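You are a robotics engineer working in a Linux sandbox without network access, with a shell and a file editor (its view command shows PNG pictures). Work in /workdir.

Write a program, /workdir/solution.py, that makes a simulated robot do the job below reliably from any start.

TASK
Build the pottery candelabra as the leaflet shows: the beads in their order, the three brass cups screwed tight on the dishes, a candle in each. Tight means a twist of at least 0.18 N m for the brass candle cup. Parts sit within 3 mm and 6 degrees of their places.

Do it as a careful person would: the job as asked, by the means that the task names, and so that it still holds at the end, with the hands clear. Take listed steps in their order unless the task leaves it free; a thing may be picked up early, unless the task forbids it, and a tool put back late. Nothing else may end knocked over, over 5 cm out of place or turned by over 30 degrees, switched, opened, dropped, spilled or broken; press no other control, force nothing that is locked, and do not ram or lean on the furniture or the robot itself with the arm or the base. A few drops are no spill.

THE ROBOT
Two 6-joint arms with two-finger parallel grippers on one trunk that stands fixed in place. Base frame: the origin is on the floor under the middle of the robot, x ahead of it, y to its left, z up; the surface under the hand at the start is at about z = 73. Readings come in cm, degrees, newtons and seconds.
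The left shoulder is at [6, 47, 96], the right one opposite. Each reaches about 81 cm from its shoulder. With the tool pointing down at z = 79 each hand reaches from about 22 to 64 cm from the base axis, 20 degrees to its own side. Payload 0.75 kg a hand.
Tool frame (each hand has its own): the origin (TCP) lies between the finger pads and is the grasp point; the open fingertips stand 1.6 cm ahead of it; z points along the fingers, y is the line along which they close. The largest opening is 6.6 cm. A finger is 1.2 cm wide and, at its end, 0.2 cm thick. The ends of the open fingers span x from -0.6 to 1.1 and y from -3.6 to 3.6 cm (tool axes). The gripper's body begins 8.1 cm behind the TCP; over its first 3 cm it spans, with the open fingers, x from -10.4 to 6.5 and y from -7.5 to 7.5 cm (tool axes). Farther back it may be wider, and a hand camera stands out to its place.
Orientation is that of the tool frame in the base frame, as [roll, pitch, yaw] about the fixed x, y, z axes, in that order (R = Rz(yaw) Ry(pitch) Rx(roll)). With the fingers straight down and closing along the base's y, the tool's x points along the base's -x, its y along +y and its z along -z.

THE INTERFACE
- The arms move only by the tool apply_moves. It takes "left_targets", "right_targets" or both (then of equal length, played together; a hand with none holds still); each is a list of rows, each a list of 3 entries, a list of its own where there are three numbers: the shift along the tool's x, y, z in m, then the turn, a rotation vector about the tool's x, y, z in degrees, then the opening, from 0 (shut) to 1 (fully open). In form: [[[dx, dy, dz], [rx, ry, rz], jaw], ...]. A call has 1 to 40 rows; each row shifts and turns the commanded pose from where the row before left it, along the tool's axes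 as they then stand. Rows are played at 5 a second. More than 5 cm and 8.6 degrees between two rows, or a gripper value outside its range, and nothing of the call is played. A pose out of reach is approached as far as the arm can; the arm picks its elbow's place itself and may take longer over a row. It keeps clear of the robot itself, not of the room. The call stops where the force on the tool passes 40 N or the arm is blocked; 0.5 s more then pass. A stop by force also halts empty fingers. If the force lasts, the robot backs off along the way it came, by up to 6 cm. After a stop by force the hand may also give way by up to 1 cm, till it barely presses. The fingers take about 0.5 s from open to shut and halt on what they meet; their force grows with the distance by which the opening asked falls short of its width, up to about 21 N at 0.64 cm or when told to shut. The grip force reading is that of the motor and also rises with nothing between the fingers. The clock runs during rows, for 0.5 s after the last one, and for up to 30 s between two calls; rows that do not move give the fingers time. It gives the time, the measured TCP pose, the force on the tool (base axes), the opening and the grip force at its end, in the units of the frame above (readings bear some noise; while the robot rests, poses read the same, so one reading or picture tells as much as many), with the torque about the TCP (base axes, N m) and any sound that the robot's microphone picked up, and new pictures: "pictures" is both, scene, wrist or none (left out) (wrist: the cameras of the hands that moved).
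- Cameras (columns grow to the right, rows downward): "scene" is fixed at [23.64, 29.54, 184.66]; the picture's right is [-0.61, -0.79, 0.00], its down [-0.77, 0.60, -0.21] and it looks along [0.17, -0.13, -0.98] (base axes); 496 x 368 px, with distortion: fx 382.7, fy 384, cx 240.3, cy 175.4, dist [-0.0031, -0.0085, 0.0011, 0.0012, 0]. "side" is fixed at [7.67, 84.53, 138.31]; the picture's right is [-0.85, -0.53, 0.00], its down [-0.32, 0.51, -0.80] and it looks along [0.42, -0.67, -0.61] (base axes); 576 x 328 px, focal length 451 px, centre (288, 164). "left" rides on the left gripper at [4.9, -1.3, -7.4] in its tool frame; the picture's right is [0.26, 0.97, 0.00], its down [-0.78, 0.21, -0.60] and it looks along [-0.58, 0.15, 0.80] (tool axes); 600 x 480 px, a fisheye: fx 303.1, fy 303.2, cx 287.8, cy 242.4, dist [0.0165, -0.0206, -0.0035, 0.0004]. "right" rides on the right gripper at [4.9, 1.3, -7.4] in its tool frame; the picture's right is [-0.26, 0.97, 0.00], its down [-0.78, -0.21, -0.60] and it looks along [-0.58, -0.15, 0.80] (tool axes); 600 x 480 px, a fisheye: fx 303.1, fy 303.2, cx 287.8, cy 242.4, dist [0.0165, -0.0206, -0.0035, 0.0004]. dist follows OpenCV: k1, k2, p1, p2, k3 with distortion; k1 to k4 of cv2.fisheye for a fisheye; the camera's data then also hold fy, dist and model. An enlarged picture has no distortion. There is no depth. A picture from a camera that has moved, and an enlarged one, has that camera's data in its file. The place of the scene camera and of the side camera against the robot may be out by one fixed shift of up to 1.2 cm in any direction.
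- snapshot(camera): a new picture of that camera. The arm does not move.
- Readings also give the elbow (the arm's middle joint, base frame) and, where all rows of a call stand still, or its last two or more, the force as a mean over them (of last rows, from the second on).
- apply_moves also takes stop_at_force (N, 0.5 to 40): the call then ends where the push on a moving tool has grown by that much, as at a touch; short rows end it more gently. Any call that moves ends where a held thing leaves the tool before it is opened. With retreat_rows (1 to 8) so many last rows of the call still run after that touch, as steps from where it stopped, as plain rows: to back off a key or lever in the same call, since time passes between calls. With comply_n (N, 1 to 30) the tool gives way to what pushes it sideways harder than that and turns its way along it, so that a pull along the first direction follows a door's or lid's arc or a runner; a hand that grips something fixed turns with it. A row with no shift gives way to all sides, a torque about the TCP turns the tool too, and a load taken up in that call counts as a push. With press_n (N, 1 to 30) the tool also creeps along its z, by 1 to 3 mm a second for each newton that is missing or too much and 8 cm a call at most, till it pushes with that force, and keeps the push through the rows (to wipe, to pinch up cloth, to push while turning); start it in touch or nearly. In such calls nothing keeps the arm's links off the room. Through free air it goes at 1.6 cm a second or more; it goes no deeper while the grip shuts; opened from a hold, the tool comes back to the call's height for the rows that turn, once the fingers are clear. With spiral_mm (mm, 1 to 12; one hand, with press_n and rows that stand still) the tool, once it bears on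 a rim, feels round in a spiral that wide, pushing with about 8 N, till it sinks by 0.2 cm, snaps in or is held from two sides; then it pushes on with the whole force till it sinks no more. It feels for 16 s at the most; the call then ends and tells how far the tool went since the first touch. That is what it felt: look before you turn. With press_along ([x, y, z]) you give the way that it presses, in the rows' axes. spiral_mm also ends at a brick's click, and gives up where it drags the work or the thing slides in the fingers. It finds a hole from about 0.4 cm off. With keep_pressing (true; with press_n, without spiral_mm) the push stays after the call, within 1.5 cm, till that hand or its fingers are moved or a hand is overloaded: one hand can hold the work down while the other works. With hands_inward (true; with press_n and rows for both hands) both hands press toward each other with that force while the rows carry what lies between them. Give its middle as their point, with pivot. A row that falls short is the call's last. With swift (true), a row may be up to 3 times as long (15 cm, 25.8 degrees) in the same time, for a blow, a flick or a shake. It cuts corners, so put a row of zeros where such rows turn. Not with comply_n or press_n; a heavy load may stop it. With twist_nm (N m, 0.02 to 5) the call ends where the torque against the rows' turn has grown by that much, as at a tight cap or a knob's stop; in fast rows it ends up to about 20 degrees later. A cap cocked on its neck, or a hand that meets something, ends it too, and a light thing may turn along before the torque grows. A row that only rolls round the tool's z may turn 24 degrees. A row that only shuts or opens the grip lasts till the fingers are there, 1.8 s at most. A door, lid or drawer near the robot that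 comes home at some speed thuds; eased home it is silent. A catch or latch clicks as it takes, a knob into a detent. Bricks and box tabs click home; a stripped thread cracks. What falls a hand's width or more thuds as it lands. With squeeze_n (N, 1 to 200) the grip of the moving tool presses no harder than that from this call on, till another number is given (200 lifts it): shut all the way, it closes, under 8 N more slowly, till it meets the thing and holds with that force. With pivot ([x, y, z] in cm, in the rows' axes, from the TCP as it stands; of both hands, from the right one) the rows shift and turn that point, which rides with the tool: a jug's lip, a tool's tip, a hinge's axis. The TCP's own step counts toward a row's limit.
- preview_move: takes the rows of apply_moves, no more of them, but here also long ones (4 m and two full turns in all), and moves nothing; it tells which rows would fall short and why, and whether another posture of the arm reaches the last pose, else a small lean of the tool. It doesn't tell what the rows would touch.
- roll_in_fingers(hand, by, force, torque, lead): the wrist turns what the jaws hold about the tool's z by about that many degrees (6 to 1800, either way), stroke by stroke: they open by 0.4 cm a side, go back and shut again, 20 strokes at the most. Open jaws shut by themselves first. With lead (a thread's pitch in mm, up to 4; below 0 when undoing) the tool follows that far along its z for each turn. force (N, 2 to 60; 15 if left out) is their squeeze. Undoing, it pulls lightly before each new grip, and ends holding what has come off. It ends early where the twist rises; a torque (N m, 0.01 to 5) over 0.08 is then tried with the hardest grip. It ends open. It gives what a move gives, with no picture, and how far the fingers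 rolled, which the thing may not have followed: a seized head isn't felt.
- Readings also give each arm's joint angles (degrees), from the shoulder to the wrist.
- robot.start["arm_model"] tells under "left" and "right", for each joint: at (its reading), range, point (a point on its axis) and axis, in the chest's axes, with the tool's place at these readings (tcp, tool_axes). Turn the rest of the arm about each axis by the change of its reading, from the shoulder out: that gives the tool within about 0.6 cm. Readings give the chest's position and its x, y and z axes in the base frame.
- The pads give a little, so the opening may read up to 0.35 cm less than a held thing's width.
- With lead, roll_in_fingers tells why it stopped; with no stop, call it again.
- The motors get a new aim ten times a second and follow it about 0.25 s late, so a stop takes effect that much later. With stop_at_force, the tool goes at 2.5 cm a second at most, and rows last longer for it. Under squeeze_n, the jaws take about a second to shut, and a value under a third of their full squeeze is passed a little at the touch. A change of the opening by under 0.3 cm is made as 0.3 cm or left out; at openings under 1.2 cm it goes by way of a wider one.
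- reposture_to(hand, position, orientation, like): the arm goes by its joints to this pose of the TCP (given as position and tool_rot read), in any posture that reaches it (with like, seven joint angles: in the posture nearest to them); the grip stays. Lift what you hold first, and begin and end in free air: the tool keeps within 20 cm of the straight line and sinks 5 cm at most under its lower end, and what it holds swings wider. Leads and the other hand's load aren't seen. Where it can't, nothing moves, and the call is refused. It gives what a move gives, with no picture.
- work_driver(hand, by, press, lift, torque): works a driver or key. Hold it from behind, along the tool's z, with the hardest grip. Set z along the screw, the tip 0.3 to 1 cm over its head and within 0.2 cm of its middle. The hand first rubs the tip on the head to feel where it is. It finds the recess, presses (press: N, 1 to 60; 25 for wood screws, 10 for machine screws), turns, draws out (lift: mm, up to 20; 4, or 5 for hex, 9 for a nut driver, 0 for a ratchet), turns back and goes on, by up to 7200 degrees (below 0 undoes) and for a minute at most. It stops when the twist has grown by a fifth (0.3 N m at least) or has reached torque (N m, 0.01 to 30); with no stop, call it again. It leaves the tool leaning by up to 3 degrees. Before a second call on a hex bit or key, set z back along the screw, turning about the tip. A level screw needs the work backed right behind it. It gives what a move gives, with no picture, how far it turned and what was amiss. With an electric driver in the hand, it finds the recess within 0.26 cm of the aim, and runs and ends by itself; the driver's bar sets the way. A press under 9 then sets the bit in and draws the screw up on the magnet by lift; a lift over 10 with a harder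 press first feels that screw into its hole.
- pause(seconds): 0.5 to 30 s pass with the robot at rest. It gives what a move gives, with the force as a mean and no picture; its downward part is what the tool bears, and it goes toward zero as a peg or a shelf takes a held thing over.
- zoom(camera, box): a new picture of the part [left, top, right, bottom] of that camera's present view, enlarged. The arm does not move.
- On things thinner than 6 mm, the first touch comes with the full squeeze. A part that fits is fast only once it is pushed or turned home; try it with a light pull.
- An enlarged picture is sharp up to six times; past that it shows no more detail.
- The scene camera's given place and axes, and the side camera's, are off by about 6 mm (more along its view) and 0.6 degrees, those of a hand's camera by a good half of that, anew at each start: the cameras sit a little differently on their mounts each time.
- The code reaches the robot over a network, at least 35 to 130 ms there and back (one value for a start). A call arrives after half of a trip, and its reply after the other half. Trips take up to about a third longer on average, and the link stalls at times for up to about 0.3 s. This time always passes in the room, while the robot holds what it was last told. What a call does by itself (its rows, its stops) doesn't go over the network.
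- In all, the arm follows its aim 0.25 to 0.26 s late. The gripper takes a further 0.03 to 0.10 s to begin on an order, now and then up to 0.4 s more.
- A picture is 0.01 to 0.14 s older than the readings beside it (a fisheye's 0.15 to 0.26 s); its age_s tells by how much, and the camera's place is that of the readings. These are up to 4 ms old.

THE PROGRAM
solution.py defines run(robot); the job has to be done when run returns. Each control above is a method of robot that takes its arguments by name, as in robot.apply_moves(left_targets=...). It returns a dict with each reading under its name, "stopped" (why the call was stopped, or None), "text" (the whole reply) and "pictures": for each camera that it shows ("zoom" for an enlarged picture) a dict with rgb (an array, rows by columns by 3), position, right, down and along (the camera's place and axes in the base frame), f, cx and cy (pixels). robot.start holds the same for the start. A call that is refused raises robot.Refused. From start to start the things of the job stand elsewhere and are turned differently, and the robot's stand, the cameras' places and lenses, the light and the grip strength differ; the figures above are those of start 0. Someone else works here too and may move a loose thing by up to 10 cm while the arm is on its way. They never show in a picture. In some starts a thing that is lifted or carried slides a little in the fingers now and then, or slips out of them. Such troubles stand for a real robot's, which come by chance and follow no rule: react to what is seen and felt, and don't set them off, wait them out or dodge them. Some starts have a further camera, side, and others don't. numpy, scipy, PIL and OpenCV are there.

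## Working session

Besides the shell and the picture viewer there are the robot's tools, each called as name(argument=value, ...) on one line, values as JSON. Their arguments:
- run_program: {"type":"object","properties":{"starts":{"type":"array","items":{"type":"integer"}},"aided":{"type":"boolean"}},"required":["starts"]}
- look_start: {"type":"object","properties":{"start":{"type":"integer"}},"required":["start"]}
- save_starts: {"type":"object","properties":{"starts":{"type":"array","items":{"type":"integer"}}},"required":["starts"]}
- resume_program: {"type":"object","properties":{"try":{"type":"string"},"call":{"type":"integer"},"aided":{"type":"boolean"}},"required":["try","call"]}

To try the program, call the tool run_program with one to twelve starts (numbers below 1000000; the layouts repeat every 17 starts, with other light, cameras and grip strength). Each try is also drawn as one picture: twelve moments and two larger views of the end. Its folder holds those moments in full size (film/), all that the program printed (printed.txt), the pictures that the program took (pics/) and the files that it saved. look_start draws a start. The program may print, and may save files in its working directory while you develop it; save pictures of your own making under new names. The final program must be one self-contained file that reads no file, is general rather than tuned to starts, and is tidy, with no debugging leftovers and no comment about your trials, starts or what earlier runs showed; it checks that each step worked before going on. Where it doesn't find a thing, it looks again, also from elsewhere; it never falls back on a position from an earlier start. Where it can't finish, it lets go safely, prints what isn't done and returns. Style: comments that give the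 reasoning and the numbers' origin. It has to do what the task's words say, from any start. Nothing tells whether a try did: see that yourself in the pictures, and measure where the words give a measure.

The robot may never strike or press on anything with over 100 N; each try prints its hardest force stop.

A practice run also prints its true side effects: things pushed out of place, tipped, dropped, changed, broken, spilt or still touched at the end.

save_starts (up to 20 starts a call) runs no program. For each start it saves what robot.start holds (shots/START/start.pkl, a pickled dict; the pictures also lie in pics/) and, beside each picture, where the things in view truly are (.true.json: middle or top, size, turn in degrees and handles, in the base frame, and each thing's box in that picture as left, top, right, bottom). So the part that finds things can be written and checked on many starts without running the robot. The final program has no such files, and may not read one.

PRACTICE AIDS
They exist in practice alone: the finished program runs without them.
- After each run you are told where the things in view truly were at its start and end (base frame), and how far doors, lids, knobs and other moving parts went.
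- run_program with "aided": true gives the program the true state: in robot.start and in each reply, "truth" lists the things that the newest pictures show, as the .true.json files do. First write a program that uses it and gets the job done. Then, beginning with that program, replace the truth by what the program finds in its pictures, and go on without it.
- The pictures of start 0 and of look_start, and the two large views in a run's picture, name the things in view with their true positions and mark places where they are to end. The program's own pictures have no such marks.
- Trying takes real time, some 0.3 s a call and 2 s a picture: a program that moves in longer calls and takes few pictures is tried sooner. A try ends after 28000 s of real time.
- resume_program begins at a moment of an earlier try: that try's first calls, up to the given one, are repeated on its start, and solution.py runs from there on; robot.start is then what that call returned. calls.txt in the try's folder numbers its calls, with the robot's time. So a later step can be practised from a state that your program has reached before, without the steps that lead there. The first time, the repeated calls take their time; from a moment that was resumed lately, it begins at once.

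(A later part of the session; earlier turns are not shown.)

```bash
cd /workdir && wc -l src/*.py && cat src/p1_geometry.py src/p2_outline.py
```

```text
   226 src/p1_geometry.py
   175 src/p2_outline.py
   312 src/p3_arm.py
   102 src/p4_base.py
   231 src/p5_survey.py
   141 src/p6_room.py
   259 src/p7_plan.py
   570 src/p8_job.py
  2016 total
"""Build the pottery candelabra: thread the beads and dishes, screw on the cups, set the candles.

Lengths are in cm and angles in degrees.  A pose is a pair (position, rotation matrix).
"""
from functools import partial
from itertools import product

import cv2
import numpy as np

UP = np.array([0.0, 0.0, 1.0])


class Trouble(Exception):
    """A step did not work; the message says which."""


# ------------------------------------------------------------------------------------ geometry

def unit(v):
    v = np.asarray(v, float)
    return v / np.maximum(np.linalg.norm(v, axis=-1, keepdims=True), 1e-12)


def norm(v):
    return np.linalg.norm(v, axis=-1)


def angle(a, b):
    return np.degrees(np.arccos(np.clip((unit(a) * unit(b)).sum(-1), -1, 1)))


def turn(vector):
    """Rotation matrix of a rotation vector."""
    return cv2.Rodrigues(np.radians(np.array(vector, float)))[0]


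def turn_vector(R):
    """Rotation vector of a rotation matrix, exact for small angles too."""
    skew = np.array([R[2, 1] - R[1, 2], R[0, 2] - R[2, 0], R[1, 0] - R[0, 1]]) / 2
    return unit(skew) * np.degrees(np.arctan2(norm(skew), (np.trace(R) - 1) / 2))


def about(axis, degrees):
    """Rotation matrices about the x (0), y (1) or z (2) axis, for one angle or many."""
    a = np.radians(degrees)
    i, j = (axis + 1) % 3, (axis + 2) % 3
    R = np.zeros(np.shape(a) + (3, 3))
    R[..., axis, axis] = 1
    R[..., i, i] = R[..., j, j] = np.cos(a)
    R[..., j, i], R[..., i, j] = np.sin(a), -np.sin(a)
    return R


def frame(z):
    """Some rotation matrix whose third column lies along z."""
    z = unit(z)
    y = unit(np.cross(z, np.eye(3)[np.abs(z).argmin()]))
    return np.c_[np.cross(y, z), y, z]


def swing(a, b):
    """The shortest rotation that takes direction a to direction b."""
    return turn(unit(np.cross(a, b)) * angle(a, b))


def across(v, axis):
    """The part of v at right angles to the unit vector axis."""
    return v - (v @ axis) * axis


# -------------------------------------------------------------------------------------- shapes

CIRCLE = about(2, np.arange(64) * 360 / 64)[:, :, 0]


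def silhouette(cloud, eye, axis=None):
    """The points of a convex cloud that form its outline as seen from eye."""
    X = (cloud - eye) @ frame(cloud.mean(0) - eye if axis is None else axis)
    flat = (1000 * X[:, :2] / np.maximum(X[:, 2:], 0.05)).astype(np.float32)
    return cloud[cv2.convexHull(flat, returnPoints=False)[:, 0]]


def resample(loop, step):
    """Evenly spaced points on a closed loop, and the loop's direction at each."""
    closed = np.vstack([loop, loop[:1]])
    way = np.r_[0, np.cumsum(norm(np.diff(closed, axis=0)))]
    s = np.arange(step / 2, way[-1], step)

    def at(t):
        return np.stack([np.interp(t % way[-1], way, closed[:, k]) for k in range(3)], -1)
    return at(s), unit(at(s + 0.3 * step) - at(s - 0.3 * step))


class Convex:
    """A convex body, given by its corners, of which only the silhouette is used."""

    def __init__(self, cloud, axis=None):
        self.cloud, self.axis = np.array(cloud, float), axis

    def loops(self, eye):
        return [silhouette(self.cloud, eye, self.axis)]

    def hides(self, points, eye):
        return np.zeros(len(points), bool)


class Turned:
    """A body of revolution about z: its outer profile upward and its inner one downward, as
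    (radius, z), and the sharp rings that show as edges in a picture."""

    def __init__(self, outer, inner, rings):
        outer = np.array(outer, float)
        self.radius, self.half = outer[:, 0].max(), np.abs(outer[:, 1]).max()
        self.outer = outer
        self.cloud = np.vstack([CIRCLE * r + UP * z for r, z in outer])
        self.rings = [CIRCLE * r + UP * z for r, z in rings]
        # The cross-section as a picture of 0.01 cm cells, to look up what is solid.
        self.section = np.zeros((int(self.half * 200) + 3, int(self.radius * 100) + 3), np.uint8)
        polygon = (np.vstack([outer, inner]) + [0, self.half + 0.01]) * 100
        cv2.fillPoly(self.section, [np.round(polygon).astype(np.int32)], 1)

    def loops(self, eye):
        return [silhouette(self.cloud, eye)] + self.rings

    def hides(self, points, eye):
        """Which points have this body between them and the eye."""
        d = unit(eye - points)
        a = np.maximum((d[:, :2] ** 2).sum(1), 1e-9)
        nearest = -(points[:, :2] * d[:, :2]).sum(1) / a
        chord = nearest ** 2 - ((points[:, :2] ** 2).sum(1) - self.radius ** 2) / a
        root = np.sqrt(np.maximum(chord, 0))
        ends = (np.array([[-self.half], [self.half]]) - points[:, 2]) / (d[:, 2] + 1e-9)
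        first = np.maximum(np.maximum(nearest - root, ends.min(0)), 0.06)
        last = np.minimum(np.minimum(nearest + root, ends.max(0)), norm(eye - points))
        k = np.flatnonzero((chord > 0) & (last > first))
        t = first[k, None] + (last - first)[k, None] * np.linspace(0.02, 0.98, 20)
        X = points[k, None] + d[k, None] * t[..., None]
        row = ((X[..., 2] + self.half) * 100 + 1.5).astype(int)
        column = (norm(X[..., :2]) * 100 + 0.5).astype(int)
        hidden = np.zeros(len(points), bool)
        hidden[k] = self.section[np.clip(row, 0, self.section.shape[0] - 1),
                                 np.minimum(column, self.section.shape[1] - 1)].any(1)
        return hidden


# The sizes below were measured on enlarged pictures of the parts.  z is from a part's middle.
BORE, CHAMFER, ROD_RADIUS = 0.47, 0.125, 0.39


def bead(radii, heights, rings=()):
    """A bead from the upper half of its profile; the lower half mirrors it."""
    upper = list(zip(radii, heights))
    top = heights[-1]
    mouth = [(BORE + CHAMFER, top), (BORE, top - CHAMFER)]
    rings = mouth + list(rings)

    def mirrored(profile):
        return [(r, -z) for r, z in profile[::-1]]
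    return Turned(mirrored(upper) + upper, mouth + mirrored(mouth), rings + mirrored(rings))


QUARTER = np.linspace(0, 1, 7)
SHAPES = {
    'diamond': bead([2.1, 1.2], [0.4, 1.2], [(2.1, 0.4), (1.2, 1.2)]),
    'ball': bead(np.sqrt(1.9 ** 2 - (1.9 ** 2 - 1.1 ** 2) * QUARTER ** 2), 1.6 * QUARTER),
    'barrel': bead(1.65 - 0.47 * QUARTER ** 2, 2.5 * QUARTER, [(1.18, 2.5)]),
    'disc': bead(2.17 + 0.33 * np.cos(QUARTER * np.pi / 2),
                 0.37 + 0.33 * np.sin(QUARTER * np.pi / 2)),
    'dish': Turned([(2.3, -0.65), (2.79, -0.29), (2.9, 0.58), (2.83, 0.65)],
                   [(2.68, 0.65), (2.6, 0.61), (2.1, -0.15), (BORE, -0.15), (BORE, -0.52),
                    (BORE + CHAMFER, -0.65)],
                   [(2.6, 0.61), (2.1, -0.15), (BORE, -0.15), (BORE, -0.52),
                    (BORE + CHAMFER, -0.65)]),
    'cup': Turned([(1.08, -1.48), (1.36, -1.2), (1.36, 1.48)],
                  [(1.16, 1.48), (1.04, 1.1), (1.04, -0.2), (0.4, -0.2), (0.4, -1.48)],
                  [(1.36, 1.48), (1.15, 1.48), (0.4, -0.2), (1.08, -1.48), (0.4, -1.48)]),
    'candle': Turned([(0.95, -3.4), (1.0, -3.3), (1.0, 2.65), (0.3, 3.0)],
                     [(0, 3.0), (0, -3.4)], [(1.0, 2.65)]),
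}

# How much higher the next part's foot sits than this one's: cups and candles sit in a hollow.
RISE = {kind: 2 * shape.half for kind, shape in SHAPES.items()} | {'dish': 0.5, 'cup': 1.28}

# The base's own frame: the origin is at the middle rod's foot and x points to the round end.
PLATE_THICKNESS, PLATE_HALF_WIDTH = 1.83, 4.38
ROD_X = (-10.0, 0.0, 10.0)
ROD_LENGTH = (8.35, 10.95, 8.35)


def plate():
    """The base's plate: one end is a half circle, the other has rounded corners."""
    w, corner = PLATE_HALF_WIDTH, 2.15
    arcs = ((14.29 - w, 0, w, -90, 90, 13), (corner - 14.18, w - corner, corner, 90, 180, 7),
            (corner - 14.18, corner - w, corner, 180, 270, 7))
    edge = ((0.3, 0), (0.09, -0.09), (0, -0.3), (0, 0.25 - PLATE_THICKNESS),
            (0.25, -PLATE_THICKNESS))
    return Convex(np.vstack([about(2, np.linspace(a0, a1, n))[:, :, 0] * (r - inset) + [x, y, z]
                             for inset, z in edge for x, y, r, a0, a1, n in arcs]), -UP)


def rod(length):
    h, tip = length / 2, ROD_RADIUS - 0.09
    return Turned([(ROD_RADIUS, -h), (ROD_RADIUS, h - 0.09), (tip, h)], [(0, h), (0, -h)],
                  [(tip, h)])


def alone(shape):
    """A model is a list of (shape, offset) that move as one."""
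    return [(shape, np.zeros(3))]


BARE_BASE = alone(plate()) + [(rod(h), np.array([x, 0, h / 2])) for x, h in zip(ROD_X, ROD_LENGTH)]

# Sections of a finger in the tool's frame: z, least and greatest x, and least and greatest y
# counted from half the opening.  They were measured in the hand cameras' pictures.
FINGER = ((1.66, -0.2, 0.79, 0.0, 0.19), (-2.96, -1.8, 1.73, 0.43, 2.19),
          (-4.3, -2.7, 2.9, 0.5, 2.8), (-7.0, -3.0, 3.0, 0.7, 3.0))
FULL_OPENING = 6.6


def fingers(opening, sections=FINGER):
    return [(Convex([(x, side * (opening / 2 + y), z) for z, x0, x1, y0, y1 in sections
                     for x in (x0, x1) for y in (y0, y1)]), np.zeros(3)) for side in (1, -1)]


# ---------------------------------------------------------------- fitting outlines to pictures

class View:
    """A picture together with the place of its camera (axes: right, down, along as rows)."""

    def __init__(self, picture, eye, axes):
        self.rgb, self.eye, self.axes = picture['rgb'], eye, axes
        self.focal = np.array([picture['f'], picture.get('fy', picture['f'])])
        self.centre = np.array([picture['cx'], picture['cy']]) - 0.5   # to pixel indices
        self.fisheye = picture['dist'] if picture.get('model') == 'fisheye' else None
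        self.smooth = cv2.GaussianBlur(self.rgb.astype(np.float32), (0, 0), 0.7)
        self.mask = np.zeros(self.rgb.shape[:2], np.uint8)             # 1 where nothing counts
        if self.fisheye is not None:
            self.mask += 1
            cv2.circle(self.mask, tuple(int(c) for c in self.centre), 310, 0, -1)  # lit circle
        self.gradients = None

    def project(self, points):
        X = (points - self.eye) @ self.axes.T
        if self.fisheye is None:
            return self.centre + self.focal * X[..., :2] / np.maximum(X[..., 2:], 1e-3)
        r = np.maximum(norm(X[..., :2]), 1e-9)[..., None]
        theta = np.arctan2(r, X[..., 2:])
        bend = np.polyval(np.r_[self.fisheye[::-1], 1], np.minimum(theta, 1.3) ** 2)
        return self.centre + self.focal * X[..., :2] / r * theta * bend

    def shows(self, pixels):
        height, width = self.mask.shape
        u, v = pixels[..., 0].astype(int), pixels[..., 1].astype(int)
        inside = (u > 2) & (v > 2) & (u < width - 3) & (v < height - 3)
        return inside & (self.mask[np.clip(v, 0, height - 1), np.clip(u, 0, width - 1)] == 0)

    def region(self, model, p, R, grow=0):
        """The pixels that a model covers, as a picture of 0 and 1."""
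        covered = np.zeros_like(self.mask)
        for shape, offset in model:
            loop = silhouette((shape.cloud + offset) @ R.T + p, self.eye)
            pixels = np.clip(self.project(resample(loop, 0.2)[0]), -3000, 3000)
            cv2.fillPoly(covered, [np.round(pixels).astype(np.int32)], 1)
        disc = cv2.getStructuringElement(cv2.MORPH_ELLIPSE, (2 * abs(grow) + 1,) * 2)
        return (cv2.dilate if grow > 0 else cv2.erode)(covered, disc)

    def cover(self, model, p, R, grow=4):
        """Leave out what lies behind this model."""
        self.mask |= self.region(model, p, R, grow)


def contour(model, eye, step):
    """Visible points on a model's edges, their directions, and the index of each one's shape."""
    points, tangents, owners = [], [], []
    for i, (shape, offset) in enumerate(model):
        for j, loop in enumerate(shape.loops(eye - offset)):
            P, T = resample(loop, step)
            seen = ~shape.hides(P, eye - offset) if j else np.ones(len(P), bool)
            points.append(P[seen] + offset)
            tangents.append(T[seen])
            owners.append(np.full(seen.sum(), i))
    P, T, owner = np.vstack(points), np.vstack(tangents), np.concatenate(owners)
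    seen = np.ones(len(P), bool)
    if len(model) > 1:
        for i, (shape, offset) in enumerate(model):
            seen &= ~(shape.hides(P - offset, eye - offset) & (owner != i))
    return P[seen], T[seen], owner[seen]


def nearest_edges(view, pixels, normals, reach):
    """Along each normal, the signed way to the best edge nearby and its strength (0 to 1)."""
    half = int(np.ceil(2.5 * reach)) + 2
    way = np.arange(-half, half + 1.0)
    beside = (normals[:, ::-1] * [1, -1])[:, None, None] * np.array([-1.5, 0, 1.5])[:, None]
    grid = pixels[:, None, None] + normals[:, None, None] * way[:, None, None] + beside
    grid = grid.astype(np.float32).reshape(len(pixels), -1, 2)
    colour = cv2.remap(view.smooth, grid[..., 0], grid[..., 1], cv2.INTER_LINEAR,
                       borderMode=cv2.BORDER_REPLICATE).reshape(len(pixels), -1, 3, 3).mean(2)
    # Contrast relative to the local colour, so that light and shade count alike.
    slope = norm((colour[:, 2:] - colour[:, :-2]) / (colour.mean(1, keepdims=True) + 25))
    before, here, after = slope[:, :-2], slope[:, 1:-1], slope[:, 2:]
    peak = (here >= before) & (here > after)
    shift = way[2:-2] + peak * 0.5 * (before - after) / np.minimum(before - 2 * here + after, -1e-9)
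    strength = peak * here ** 2 / (here ** 2 + 0.07 ** 2)     # grain gives well under 0.07
    best = (strength * (1 + here) * np.exp(-0.5 * (shift / reach) ** 2)).argmax(1)
    rows = np.arange(len(pixels))
    return shift[rows, best], strength[rows, best]


def belief(shift, tilt, R=np.eye(3)):
    """Inverse covariance of a pose from its spreads along and about the axes of R."""
    spreads = np.r_[np.ones(3) * shift, np.ones(3) * tilt]
    axes = np.kron(np.eye(2), R)
    return axes @ np.diag(1 / spreads ** 2) @ axes.T


class Fit:
    """The pose at which a model's edges lie on those of a picture.

    It starts at `start`, looks for edges within ever fewer pixels (`reaches`), and is held
    to the pose `expected` by the inverse covariance `weight`.  score is the share of the
    model's visible edge that was found, and info the inverse covariance that the picture gave.
    """

    def __init__(self, view, model, start, weight, reaches=(8, 5, 3, 2, 1.5), expected=None,
                 step=0.2):
        (p, R), (p0, R0) = start, expected or start
        self.p, self.R, self.score, self.length = p, R, 0.0, 0.0
        for reach in reaches:
            P, T, owner = contour(model, (view.eye - p) @ R, step)
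            X = P @ R.T + p
            pixels = view.project(X)
            seen = view.shows(pixels)
            if seen.sum() < 8:
                return
            X, T, pixels, owner = X[seen], T[seen] @ R.T, pixels[seen], owner[seen]
            motion = (view.project(X[:, None] + 0.01 * np.eye(3)) - pixels[:, None]) / 0.01
            normals = unit((T[:, None] @ motion)[:, 0])[:, ::-1] * [1, -1]
            misses, strength = nearest_edges(view, pixels, normals, reach)
            pull = (motion @ normals[..., None])[..., 0]
            J = np.c_[pull, np.radians(np.cross(X - p, pull))]
            back, change = np.r_[p0 - p, turn_vector(R0 @ R.T)], np.zeros(6)
            # An edge errs alike over some 2 cm of its length, by about a third of the reach.
            worth = step / 2 / (reach / 3) ** 2
            for scale in reach * np.array([1, 0.6, 0.4]):     # stray edges count less and less
                trust = strength / (1 + ((misses - J @ change) / scale) ** 2) ** 2 * worth
                self.info = (J.T * trust) @ J
                change = np.linalg.solve(self.info + weight, (J.T * trust) @ misses + weight @ back)
            p, R = p + change[:3], turn(change[3:]) @ R
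        self.found = strength * np.exp(-0.5 * (misses - J @ change) ** 2)
        self.p, self.R, self.owner = p, R, owner
        self.score, self.length = self.found.mean(), len(owner) * step
        self.pixels = pixels  #DEV


def search(view, model, p, R, radius, count=2, step=0.25):
    """The best few places for a model within `radius` pixels of p, at the same distance."""
    pad = 2 * 200
    if view.gradients is None:
        # For each of eight directions, how much of an edge there is at each pixel.
        image = cv2.GaussianBlur(view.smooth, (0, 0), 1.2)
        level = 4 * (cv2.GaussianBlur(view.smooth, (0, 0), 5) + 25)
        gx, gy = (cv2.Sobel(image, cv2.CV_32F, i, 1 - i) / level for i in (1, 0))
        slopes = [norm(gx * np.float32(np.cos(a)) + gy * np.float32(np.sin(a)))
                  for a in np.arange(8) * np.pi / 8]
        view.gradients = []
        for k in range(8):
            edge = np.maximum(slopes[k] - slopes[k - 4], 0)
            edge = cv2.dilate(edge / (edge + 0.08), np.ones((3, 3)))
            edge = np.where(view.mask, np.float32(0.15), cv2.GaussianBlur(edge, (0, 0), 1.5))
            view.gradients.append(np.pad(edge, pad, constant_values=0.15))
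    radius = 2 * min(int(radius) // 2, 100)
    P, T, _ = contour(model, (view.eye - p) @ R, step)
    X = P @ R.T + p
    pixels = view.project(X)
    run = view.project(X + T @ R.T * 0.01) - pixels
    bins = np.round(np.arctan2(run[:, 1], run[:, 0]) * 8 / np.pi + 4).astype(int) % 8
    near = ((pixels > -190) & (pixels < np.array(view.mask.shape[::-1]) + 190)).all(1)
    votes = np.zeros((radius + 1, radius + 1))
    for (u, v), k in zip(np.round(pixels[near]).astype(int) + pad, bins[near]):
        votes += view.gradients[k][v - radius:v + radius + 1:2, u - radius:u + radius + 1:2]
    places = []
    for _ in range(count):
        v, u = np.unravel_index(votes.argmax(), votes.shape)
        votes[max(0, v - 5):v + 6, max(0, u - 5):u + 6] = 0
        goal, place = view.project(p) + 2 * np.array([u, v]) - radius, p
        for _ in range(4):
            sideways = frame(place - view.eye)[:, :2].T
            motion = (view.project(place + 0.01 * sideways) - view.project(place)) / 0.01
            place = place + np.linalg.solve(motion.T, goal - view.project(place)) @ sideways
            place = view.eye + unit(place - view.eye) * norm(p - view.eye)
        places.append(place)
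    return places


def best(fits):
    return max(fits, key=lambda fit: fit.score)
```

```bash
cd /workdir && cat src/p3_arm.py src/p4_base.py
```

```text
# ------------------------------------------------------------------------------------- the arms

# The links, as robot.start["arm_model"] gives them: the elbow sits 6 cm off the upper arm's line.
UPPER_ARM, FOREARM, HAND = np.array([6.0, 0.0, 30.0]), 30.0, 19.975
LONGEST = 59.3                       # shoulder to wrist; 60.6 with the elbow quite straight
LOWEST = np.array([-170, -100, 14, -150, 7, -168])     # joint ranges, kept off their ends and
HIGHEST = np.array([170, 69.3, 165, 150, 122, 168])    # off the straight wrist
ROW_SHIFT, ROW_TURN, MOST_ROWS = 4.8, 8.3, 40          # just under what apply_moves accepts
# A joint lags its aim by SAG times the weight's leverage on it, and by FRICTION against its way.
SAG = np.array([0, 0.45, 0.42, 0, 1.6, 0])
FRICTION = np.array([0.24, 0.25, 0.4, 0.16, 0.17, 0.33])
LOADED_FRICTION = np.array([0, 0.2, 0, 0, 0, 0])
DOWN = np.diag([-1.0, 1.0, -1.0])    # fingers down, the hand's camera toward the robot


def leaning(bearing, lean):
    """Tool axes with the fingers tipped by `lean` from straight down toward `bearing`."""
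    return about(2, bearing) @ about(1, -np.asarray(lean)) @ DOWN


class Arm:
    """One arm.  Its poses and joint angles are the true ones: the readings plus `zero`."""

    def __init__(self, robot, side):
        self.robot, self.side = robot, side
        self.sign = -1 if side == 'left' else 1
        self.shoulder = (np.array(robot.start['chest position'])
                         + robot.start['arm_model'][side]['point'][1])
        self.zero = np.zeros(6)
        self.way = np.zeros(6)       # the way that each joint last went, from -1 to 1
        self.bias = np.zeros(6)      # the lag that the last free move showed beyond the model's
        self.jaw = 1.0
        self.parked = self.calibrated = self.camera_known = False
        self.held = None             # the Thing in the fingers, its pose in the tool's frame
        self.note(robot.start)
        self.lose_aim()
        p, R = self.forward(self.read)
        picture = robot.start['pictures'][side]
        self.eye = (picture['position'] - p) @ R                     # the camera on the tool
        self.axes = np.array([picture[k] for k in ('right', 'down', 'along')]) @ R

    # ---- kinematics, for one pose or many

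    def links(self, q):
        """The joints' axes, a point on each, and the tool's pose."""
        q = np.asarray(q, float)
        R = np.broadcast_to(np.eye(3), q.shape[:-1] + (3, 3))
        p = np.broadcast_to(self.shoulder, q.shape[:-1] + (3,))
        axes, points = [], []
        for j, (axis, link) in enumerate(((2, 0 * UP), (1, UPPER_ARM), (1, FOREARM * UP),
                                          (2, 0 * UP), (1, 0 * UP), (2, HAND * UP))):
            sign = self.sign if axis == 2 else 1
            axes.append(sign * R[..., axis])
            points.append(p)
            R = R @ about(axis, sign * q[..., j])
            p = p + R @ link
        return np.stack(axes, -2), np.stack(points, -2), p, R

    def forward(self, q):
        return self.links(q)[2:]

    def inverse(self, p, R):
        """Joint angles with the elbow up; a pose out of reach gives a straight elbow."""
        wrist = p - HAND * R[..., 2] - self.shoulder
        upper, offset = norm(UPPER_ARM), np.arctan2(UPPER_ARM[0], UPPER_ARM[2])
        bend = np.arccos(np.clip((norm(wrist) ** 2 - upper ** 2 - FOREARM ** 2)
                                 / (2 * upper * FOREARM), -1, 1))
        tip = (np.arctan2(norm(wrist[..., :2]), wrist[..., 2])
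               - np.arctan2(FOREARM * np.sin(bend), upper + FOREARM * np.cos(bend)))
        bearing = np.arctan2(wrist[..., 1], wrist[..., 0])
        M = np.swapaxes(about(2, np.degrees(bearing)) @ about(1, np.degrees(tip + bend)), -1, -2) @ R
        return np.degrees(np.stack([
            self.sign * bearing, tip - offset, bend + offset,
            self.sign * np.arctan2(M[..., 1, 2], M[..., 0, 2]),
            np.arccos(np.clip(M[..., 2, 2], -1, 1)),
            self.sign * np.arctan2(M[..., 2, 1], -M[..., 2, 0])], -1))

    def spare(self, p, R):
        """How far within reach a pose is, in cm or in units of 5 degrees; below 0 if out."""
        q = self.inverse(p, R) - self.zero
        return np.minimum(LONGEST - norm(p - HAND * R[..., 2] - self.shoulder),
                          np.minimum(q - LOWEST, HIGHEST - q).min(-1) / 5)

    def jacobian(self, q, point):
        """Shift of a point riding on the tool, and the tool's turn, per degree of each joint."""
        axes, points, _, _ = self.links(q)
        return np.c_[np.radians(np.cross(axes, point - points)), axes].T

    def bearing(self, point):
        return np.degrees(np.arctan2(*(point - self.shoulder)[1::-1]))

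    # ---- readings

    def note(self, reply):
        roll, pitch, yaw = reply[self.side + '_tool_rot']
        self.read = self.inverse(np.array(reply[self.side + '_position']),
                                 about(2, yaw) @ about(1, pitch) @ about(0, roll))
        self.opening = reply[self.side + '_finger_gap']
        self.reply = reply
        return reply

    @property
    def q(self):
        return self.read + self.zero

    @property
    def pose(self):
        return self.forward(self.q)

    def picture(self):
        """The hand camera's picture that came with the last move, or else a new one."""
        return (self.reply.get('pictures', {}).pop(self.side, None)
                or self.robot.snapshot(camera=self.side)['pictures'][self.side])

    def view(self, picture=None):
        """What the hand's camera sees, with the fingers masked."""
        p, R = self.pose
        view = View(picture or self.picture(), p + R @ self.eye, self.axes @ R.T)
        view.cover(fingers(self.opening, FINGER[:3]), p, R)
        view.cover(fingers(self.opening, FINGER[2:]), p, R, grow=10)
        return view

    def find_camera(self, pictures):
        """Correct the camera's place on the tool by where the open fingers show in it."""
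        model, fits = fingers(FULL_OPENING, FINGER[:2]), []
        for picture in pictures:
            view = View(picture, self.eye, self.axes)
            view.cover(fingers(FULL_OPENING, ((-1.9, -2, 2, 0, 2.2),) + FINGER[2:]),
                       np.zeros(3), np.eye(3))
            starts = [p for depth in (-0.07, 0, 0.07)
                      for p in search(view, model, -depth * self.eye, np.eye(3), 50)]
            # The cameras sit some 0.35 cm and 0.35 degrees off their given places.
            fits.append(best(Fit(view, model, (p, np.eye(3)), belief(0.35, 0.3),
                                 (10, 6, 4, 3, 2, 1.5, 1.5), (np.zeros(3), np.eye(3)), 0.1)
                             for p in starts))
        fit = best(fits)
        debug('camera', self.side, fit.p, turn_vector(fit.R), [round(f.score, 2) for f in fits])  #DEV
        if fit.score < 0.75:
            raise Trouble(f'the {self.side} fingers do not show in their camera')
        self.eye, self.axes = (self.eye - fit.p) @ fit.R, self.axes @ fit.R
        self.camera_known = True

    # ---- motion

    def lag_at(self, q, way):
        """By how much the aim has to lead the joints when they go this way."""
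        axes, points, _, R = self.links(q)
        # The weights of upper arm, forearm and hand, on a lever of 30 cm.
        centres = ((0.8, points[1:3].mean(0), 1), (0.7, points[2:4].mean(0), 2),
                   (1.0, points[4] + 8 * R[:, 2], 5))
        load = sum(weight * (np.cross(centre - points, UP) * axes).sum(1) * (np.arange(6) <= last)
                   for weight, centre, last in centres) / 30
        return SAG * load + (FRICTION + LOADED_FRICTION * np.abs(load)) * way + self.bias

    def lose_aim(self):
        """At the start and after a stop, the commanded angles can only be guessed."""
        self.way = np.zeros(6)
        self.aim, self.aim_known = self.read + self.lag_at(self.q, 0), False

    def jump(self, q):
        """Go to q by the robot's own planning.  This also makes the aim known again."""
        self.bias, self.way = np.zeros(6), np.zeros(6)
        aim = q - self.zero + self.lag_at(q, 0)
        p, R = self.forward(aim)
        orientation = np.degrees([np.arctan2(R[2, 1], R[2, 2]), -np.arcsin(R[2, 0]),
                                  np.arctan2(R[1, 0], R[0, 0])])
        self.note(self.robot.reposture_to(hand=self.side, position=p.tolist(),
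                                          orientation=orientation.tolist(),
                                          like=np.insert(aim, 2, 0).tolist()))
        self.aim, self.aim_known = aim, True

    def play(self, rows, picture=False, **options):
        """Send rows to the robot.  A stop that was not asked for is trouble, as is falling short."""
        while rows:
            now, rows = rows[:MOST_ROWS], rows[MOST_ROWS:]
            reply = self.note(self.robot.apply_moves(
                pictures='wrist' if picture and not rows else 'none',
                **{self.side + '_targets': now}, **options))
            if reply['stopped']:
                debug('stopped', reply['stopped'])  #DEV
                self.lose_aim()
                if 'left the tool' in reply['stopped']:
                    self.held = None
                if 'twist_nm' in options and 'torque' in reply['stopped']:
                    break
                raise Trouble(reply['stopped'].split(';')[0])
            if 'hand out of reach' in reply['text']:
                debug('short', [k for k in reply['text'].split('\n') if 'out of reach' in k])  #DEV
                self.lose_aim()
                raise Trouble(f'the {self.side} hand could not go all the way')
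        return reply

    def follow(self, path, picture=False, rest=0, free=True):
        """Go through these joint angles, about one row each.

        The aim leads each joint by its lag.  What is left over at the end of a `free` move,
        one that ends in touch with nothing, is added to that lead.
        """
        rows, last = [], self.q
        for q in path:
            self.way = np.clip(self.way + (q - last) / 0.04, -1, 1)
            last, goal = q, q - self.zero + self.lag_at(q, self.way)
            rows += self.rows(self.aim, goal)
            self.aim = goal
        # A fisheye's picture is up to 0.26 s old, so the hand rests for two rows before it.
        self.play(rows + [[[0, 0, 0], [0, 0, 0], self.jaw]] * max(rest, 2 * picture), picture)
        debug('  follow', self.side, len(rows), 'miss', last - self.q, 'xyz', self.pose[0] - self.forward(last)[0], 'F', self.reply[self.side + '_wrist_force'], '' if free else 'touch')  #DEV
        if free:
            self.bias = np.clip(self.bias + last - self.q, -1.5, 1.5)
            self.aim_known &= np.abs(self.bias).max() < 1.5

    def rows(self, start, end):
        """Rows for apply_moves that take the aim from one set of joint angles to another."""
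        for count in range(1, 200):
            p, R = self.forward(np.linspace(start, end, count + 1))
            shifts = [R[i].T @ (p[i + 1] - p[i]) for i in range(count)]
            turns = [turn_vector(R[i].T @ R[i + 1]) for i in range(count)]
            if norm(shifts).max() < ROW_SHIFT and norm(turns).max() < ROW_TURN:
                break
        return [[(s / 100).tolist(), t.tolist(), self.jaw] for s, t in zip(shifts, turns)]

    def line(self, start, end):
        """Joint angles along the straight way between two poses."""
        (p0, R0), (p1, R1) = start, end
        twist = turn_vector(R1 @ R0.T)
        t = np.linspace(0, 1, int(norm(p1 - p0) + norm(twist) / 3) + 2)
        return self.inverse(p0 + (p1 - p0) * t[:, None], np.array([turn(twist * k) @ R0 for k in t]))

    def glide(self, path, pace=4.0, **options):
        """Follow a close-set joint path at `pace` cm a row, easing in and out against swinging."""
        p, R = self.forward(path)
        turns = np.degrees(norm(np.diff(R, axis=0).reshape(-1, 9))) / np.sqrt(2)
        way = np.r_[0, np.cumsum(np.maximum(norm(np.diff(p, axis=0)) / pace, turns / 7.5) + 1e-6)]
        count = int(way[-1]) + 1 + (2 if pace > 1 else 0)
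        steps = np.minimum(np.minimum(np.arange(count), np.arange(count)[::-1]) * 0.35 + 0.3, 1)
        marks = np.cumsum(steps) / steps.sum() * way[-1]
        self.follow(np.array([np.interp(marks, way, joint) for joint in path.T]).T, **options)

    def move(self, p, R=None, pace=2.0, **options):
        """Go straight to a pose; without R the tool keeps its direction."""
        path = self.line(self.pose, (p, self.pose[1] if R is None else R))
        if np.abs(np.diff(path, axis=0)).max() > 40:
            raise Trouble(f'the {self.side} wrist would have to flip over')
        self.glide(path, pace, **options)

    def miss(self, point, goal):
        """The way from a point given in the tool's frame to a goal."""
        p, R = self.pose
        return goal - p - R @ point

    def steer(self, point, goal, axis, step, free=True):
        """Take a step along `axis`, and edge a point of the tool toward the line through `goal`.

        The wrist does the edging: the big joints stick and overshoot when they are reversed.
        """
        p, R = self.pose
        sideways = frame(axis)[:, :2].T
        joints = np.array([[0.05, 0, 0, 0, 0, 0], [0, 0, 0, 0, 0.5, 0],
                           [0, 0, 0, 1, 0, -np.cos(np.radians(self.q[4]))]]).T
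        J = sideways @ self.jacobian(self.q, p + R @ point)[:3] @ joints
        edge = J.T @ np.linalg.solve(J @ J.T + 0.02 ** 2 * np.eye(2),
                                     sideways @ self.miss(point, goal))
        self.follow([self.inverse(p + step * axis, R) + 0.7 * joints @ edge], free=free)

    def settle(self, point, goal, axis, within):
        """Bring a point of the tool onto the line through `goal` along `axis`."""
        for _ in range(4):
            if norm(across(self.miss(point, goal), axis)) > within:
                self.steer(point, goal, axis, 0)
        debug('settle %.2f' % norm(across(self.miss(point, goal), axis)))  #DEV

    def thread(self, point, goal, axis, depth):
        """Lower a point of the tool through `goal` to this depth.  Tells whether it got there."""
        last, held_up = np.inf, 0
        for _ in range(24):
            miss = self.miss(point, goal)
            height, off = -miss @ axis, norm(across(miss, axis))
            stuck, last = last - height < 0.08, height
            held_up += stuck
            debug('    thread', frame(axis).T @ -miss, held_up, self.reply[self.side + '_wrist_force'])  #DEV
            if height < -depth or held_up > 7 or off > 0.9:
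                break
            # A step of 0.4 cm pushes with some 6 N; much more would swing a part in the fingers.
            # Caught on a chamfer, it is edged round in a small circle until it slips in.
            aside = 0.25 * (stuck and held_up > 1) * frame(axis) @ about(2, 135 * held_up)[:, 0]
            self.steer(point, goal + aside, axis, -0.25 - stuck * (0.08 + 0.03 * held_up),
                       free=height > 0.4)
        return height < -depth and off < 0.45

    def grip(self, opening):
        """Set the fingers' opening and give them time to get there."""
        self.jaw = min(opening / FULL_OPENING, 1.0)
        self.follow([], rest=3, free=False)

    def release(self, opening):
        """Let go, taking the strain off the joints so that the hand doesn't spring away."""
        self.way = np.zeros(6)
        self.follow([self.q], free=False)
        self.held = None
        self.grip(opening)

    def roll(self, by, pace, **options):
        """Turn the last joint alone, clockwise as the tool looks, at `pace` degrees a row.

        Returns the torque against that turn afterwards, in N m.
        """
        count = int(abs(by) / pace) + 1
        self.aim = self.aim + np.eye(6)[5] * self.sign * by
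        self.play([[[0, 0, 0], [0, 0, by / count], self.jaw]] * count, **options)
        return -self.forward(self.read)[1][:, 2] @ self.reply[self.side + '_moment']


# ------------------------------------------------------------------ the base, and arm calibration

class Base:
    """The candelabra as built so far, and a Kalman filter on its pose and both arms' zeros.

    The arms are a few degrees off their readings, mostly through wrong joint zeros.  Each
    sighting of the base from another posture tells more of these.
    """
    ZERO_SPREAD = [1.5, 1.0, 1.0, 4.0, 1.5, 3.0]
    PLAY = np.array([0.07, 0.07, 0.1, 0.2, 0.2, 0.2])     # gear play, which no reading shows

    def __init__(self, arms, p, R):
        self.arms, self.p, self.R = arms, p, R
        self.stacks = [[], [], []]                        # the kinds on each rod, from below
        self.ends_known = False                           # from overhead they look alike
        self.covariance = np.diag(np.r_[self.ZERO_SPREAD * 2, np.zeros(6)] ** 2)
        self.loosen([2.0, 2.0, 0.5, 3.0, 3.0, 3.0])

    def loosen(self, spread):
        """Allow for the base having moved by about so much."""
        self.covariance[12:, 12:] += np.diag(np.square(spread))

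    def seat(self, index, kind, level=None):
        """Height over the plate of the middle of a part that sits at this level of a stack."""
        below = self.stacks[index][:level]
        return sum(RISE[k] for k in below) + SHAPES[kind].half

    def top(self, index):
        """The middle of a stack's top part, in the base's frame."""
        return np.array([ROD_X[index], 0, self.seat(index, self.stacks[index][-1], -1)])

    def mouth(self, index, kind):
        """Height over the plate at which a part's foot has to enter: a rod's tip or a cup's rim."""
        if kind == 'candle':
            return self.seat(index, 'cup', -1) + SHAPES['cup'].half
        return ROD_LENGTH[index]

    def rods(self):
        return self.p + np.outer(ROD_X, self.R[:, 0])

    @property
    def yaw(self):
        return np.degrees(np.arctan2(self.R[1, 0], self.R[0, 0]))

    def model(self):
        return BARE_BASE + [(SHAPES[kind], np.array([ROD_X[i], 0, self.seat(i, kind, level)]))
                            for i, stack in enumerate(self.stacks)
                            for level, kind in enumerate(stack)]

    def match(self, view, R, spread):
        """The best fit in a view, for a pose that is expected with this covariance."""
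        weight, model, expected = np.linalg.inv(spread), self.model(), (self.p, R)
        doubt = np.sqrt(np.linalg.eigvalsh(spread[:3, :3])[-1])
        fit = Fit(view, model, expected, weight, (8, 5, 3, 2, 1.5, 1.5))
        if doubt < 0.25 and fit.score > 0.6:
            return fit
        # Too unsure for a fit from one start: search the picture at several tilts.
        variances, ways = np.linalg.eigh(spread[3:, 3:])
        tilts = [0 * UP] + [sign * np.sqrt(v) * way for v, way in zip(variances, ways.T)
                            for sign in (1, -1) if v > 1.5 ** 2]
        radius = 20 + 3 * doubt * view.focal[0] / norm(self.p - view.eye)
        starts = [(p, turn(tilt) @ R) for tilt in tilts
                  for p in search(view, model, self.p, turn(tilt) @ R, radius, 1, 0.5)]
        rough = best(Fit(view, model, start, weight, (14, 10, 8, 6, 4, 3, 2), expected, 0.5)
                     for start in starts)
        return best([fit, Fit(view, model, (rough.p, rough.R), weight, (4, 3, 2, 1.5, 1.5), expected)])

    def sight(self, arm, view):
        """Fit the base in a hand's view and learn from it.

        Returns the base's pose as this arm sees it right now, play included.
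        """
        slot = 6 * self.arms.index(arm)
        J = arm.jacobian(arm.q, self.p)
        C = np.zeros((6, 18))
        C[:, slot:slot + 6], C[:, 12:] = -J, np.eye(6)
        S = C @ self.covariance @ C.T + (J * self.PLAY ** 2) @ J.T + np.diag([0.03] * 3 + [0.1] * 3) ** 2
        weight, fit = np.linalg.inv(S), self.match(view, self.R, S)
        if not self.ends_known:
            other = self.match(view, self.R @ about(2, 180), S)
            debug('ends %.2f %.2f' % (fit.score, other.score))  #DEV
            if other.score > fit.score:
                fit, self.R = other, self.R @ about(2, 180)
        surprise = np.r_[fit.p - self.p, turn_vector(fit.R @ self.R.T)]
        debug('sight', arm.side, 'score %.2f len %.0f doubt %.2f' % (fit.score, fit.length, np.sqrt(np.linalg.eigvalsh(S[:3, :3])[-1])), surprise)  #DEV
        show('base', view, fit)  #DEV
        self.fit = fit  #DEV
        if fit.score < 0.5 or fit.length < 15:
            raise Trouble('the base is not where it was expected')
        self.ends_known = True
        gain = self.covariance @ C.T @ weight
        change = gain @ surprise
        self.covariance -= gain @ (S - np.linalg.inv(weight + fit.info)) @ gain.T
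        self.covariance[:12, :12] += np.eye(12) * 0.02 ** 2   # keeps the filter from setting hard
        seen_from, was = arm.pose, (fit.p, fit.R)
        for i, each in enumerate(self.arms):
            each.zero = each.zero + change[6 * i:6 * i + 6]
        self.p, self.R = self.p + change[12:15], turn(change[15:]) @ self.R
        shift = arm.pose[1] @ seen_from[1].T
        return arm.pose[0] + shift @ (was[0] - seen_from[0]), shift @ was[1]
```

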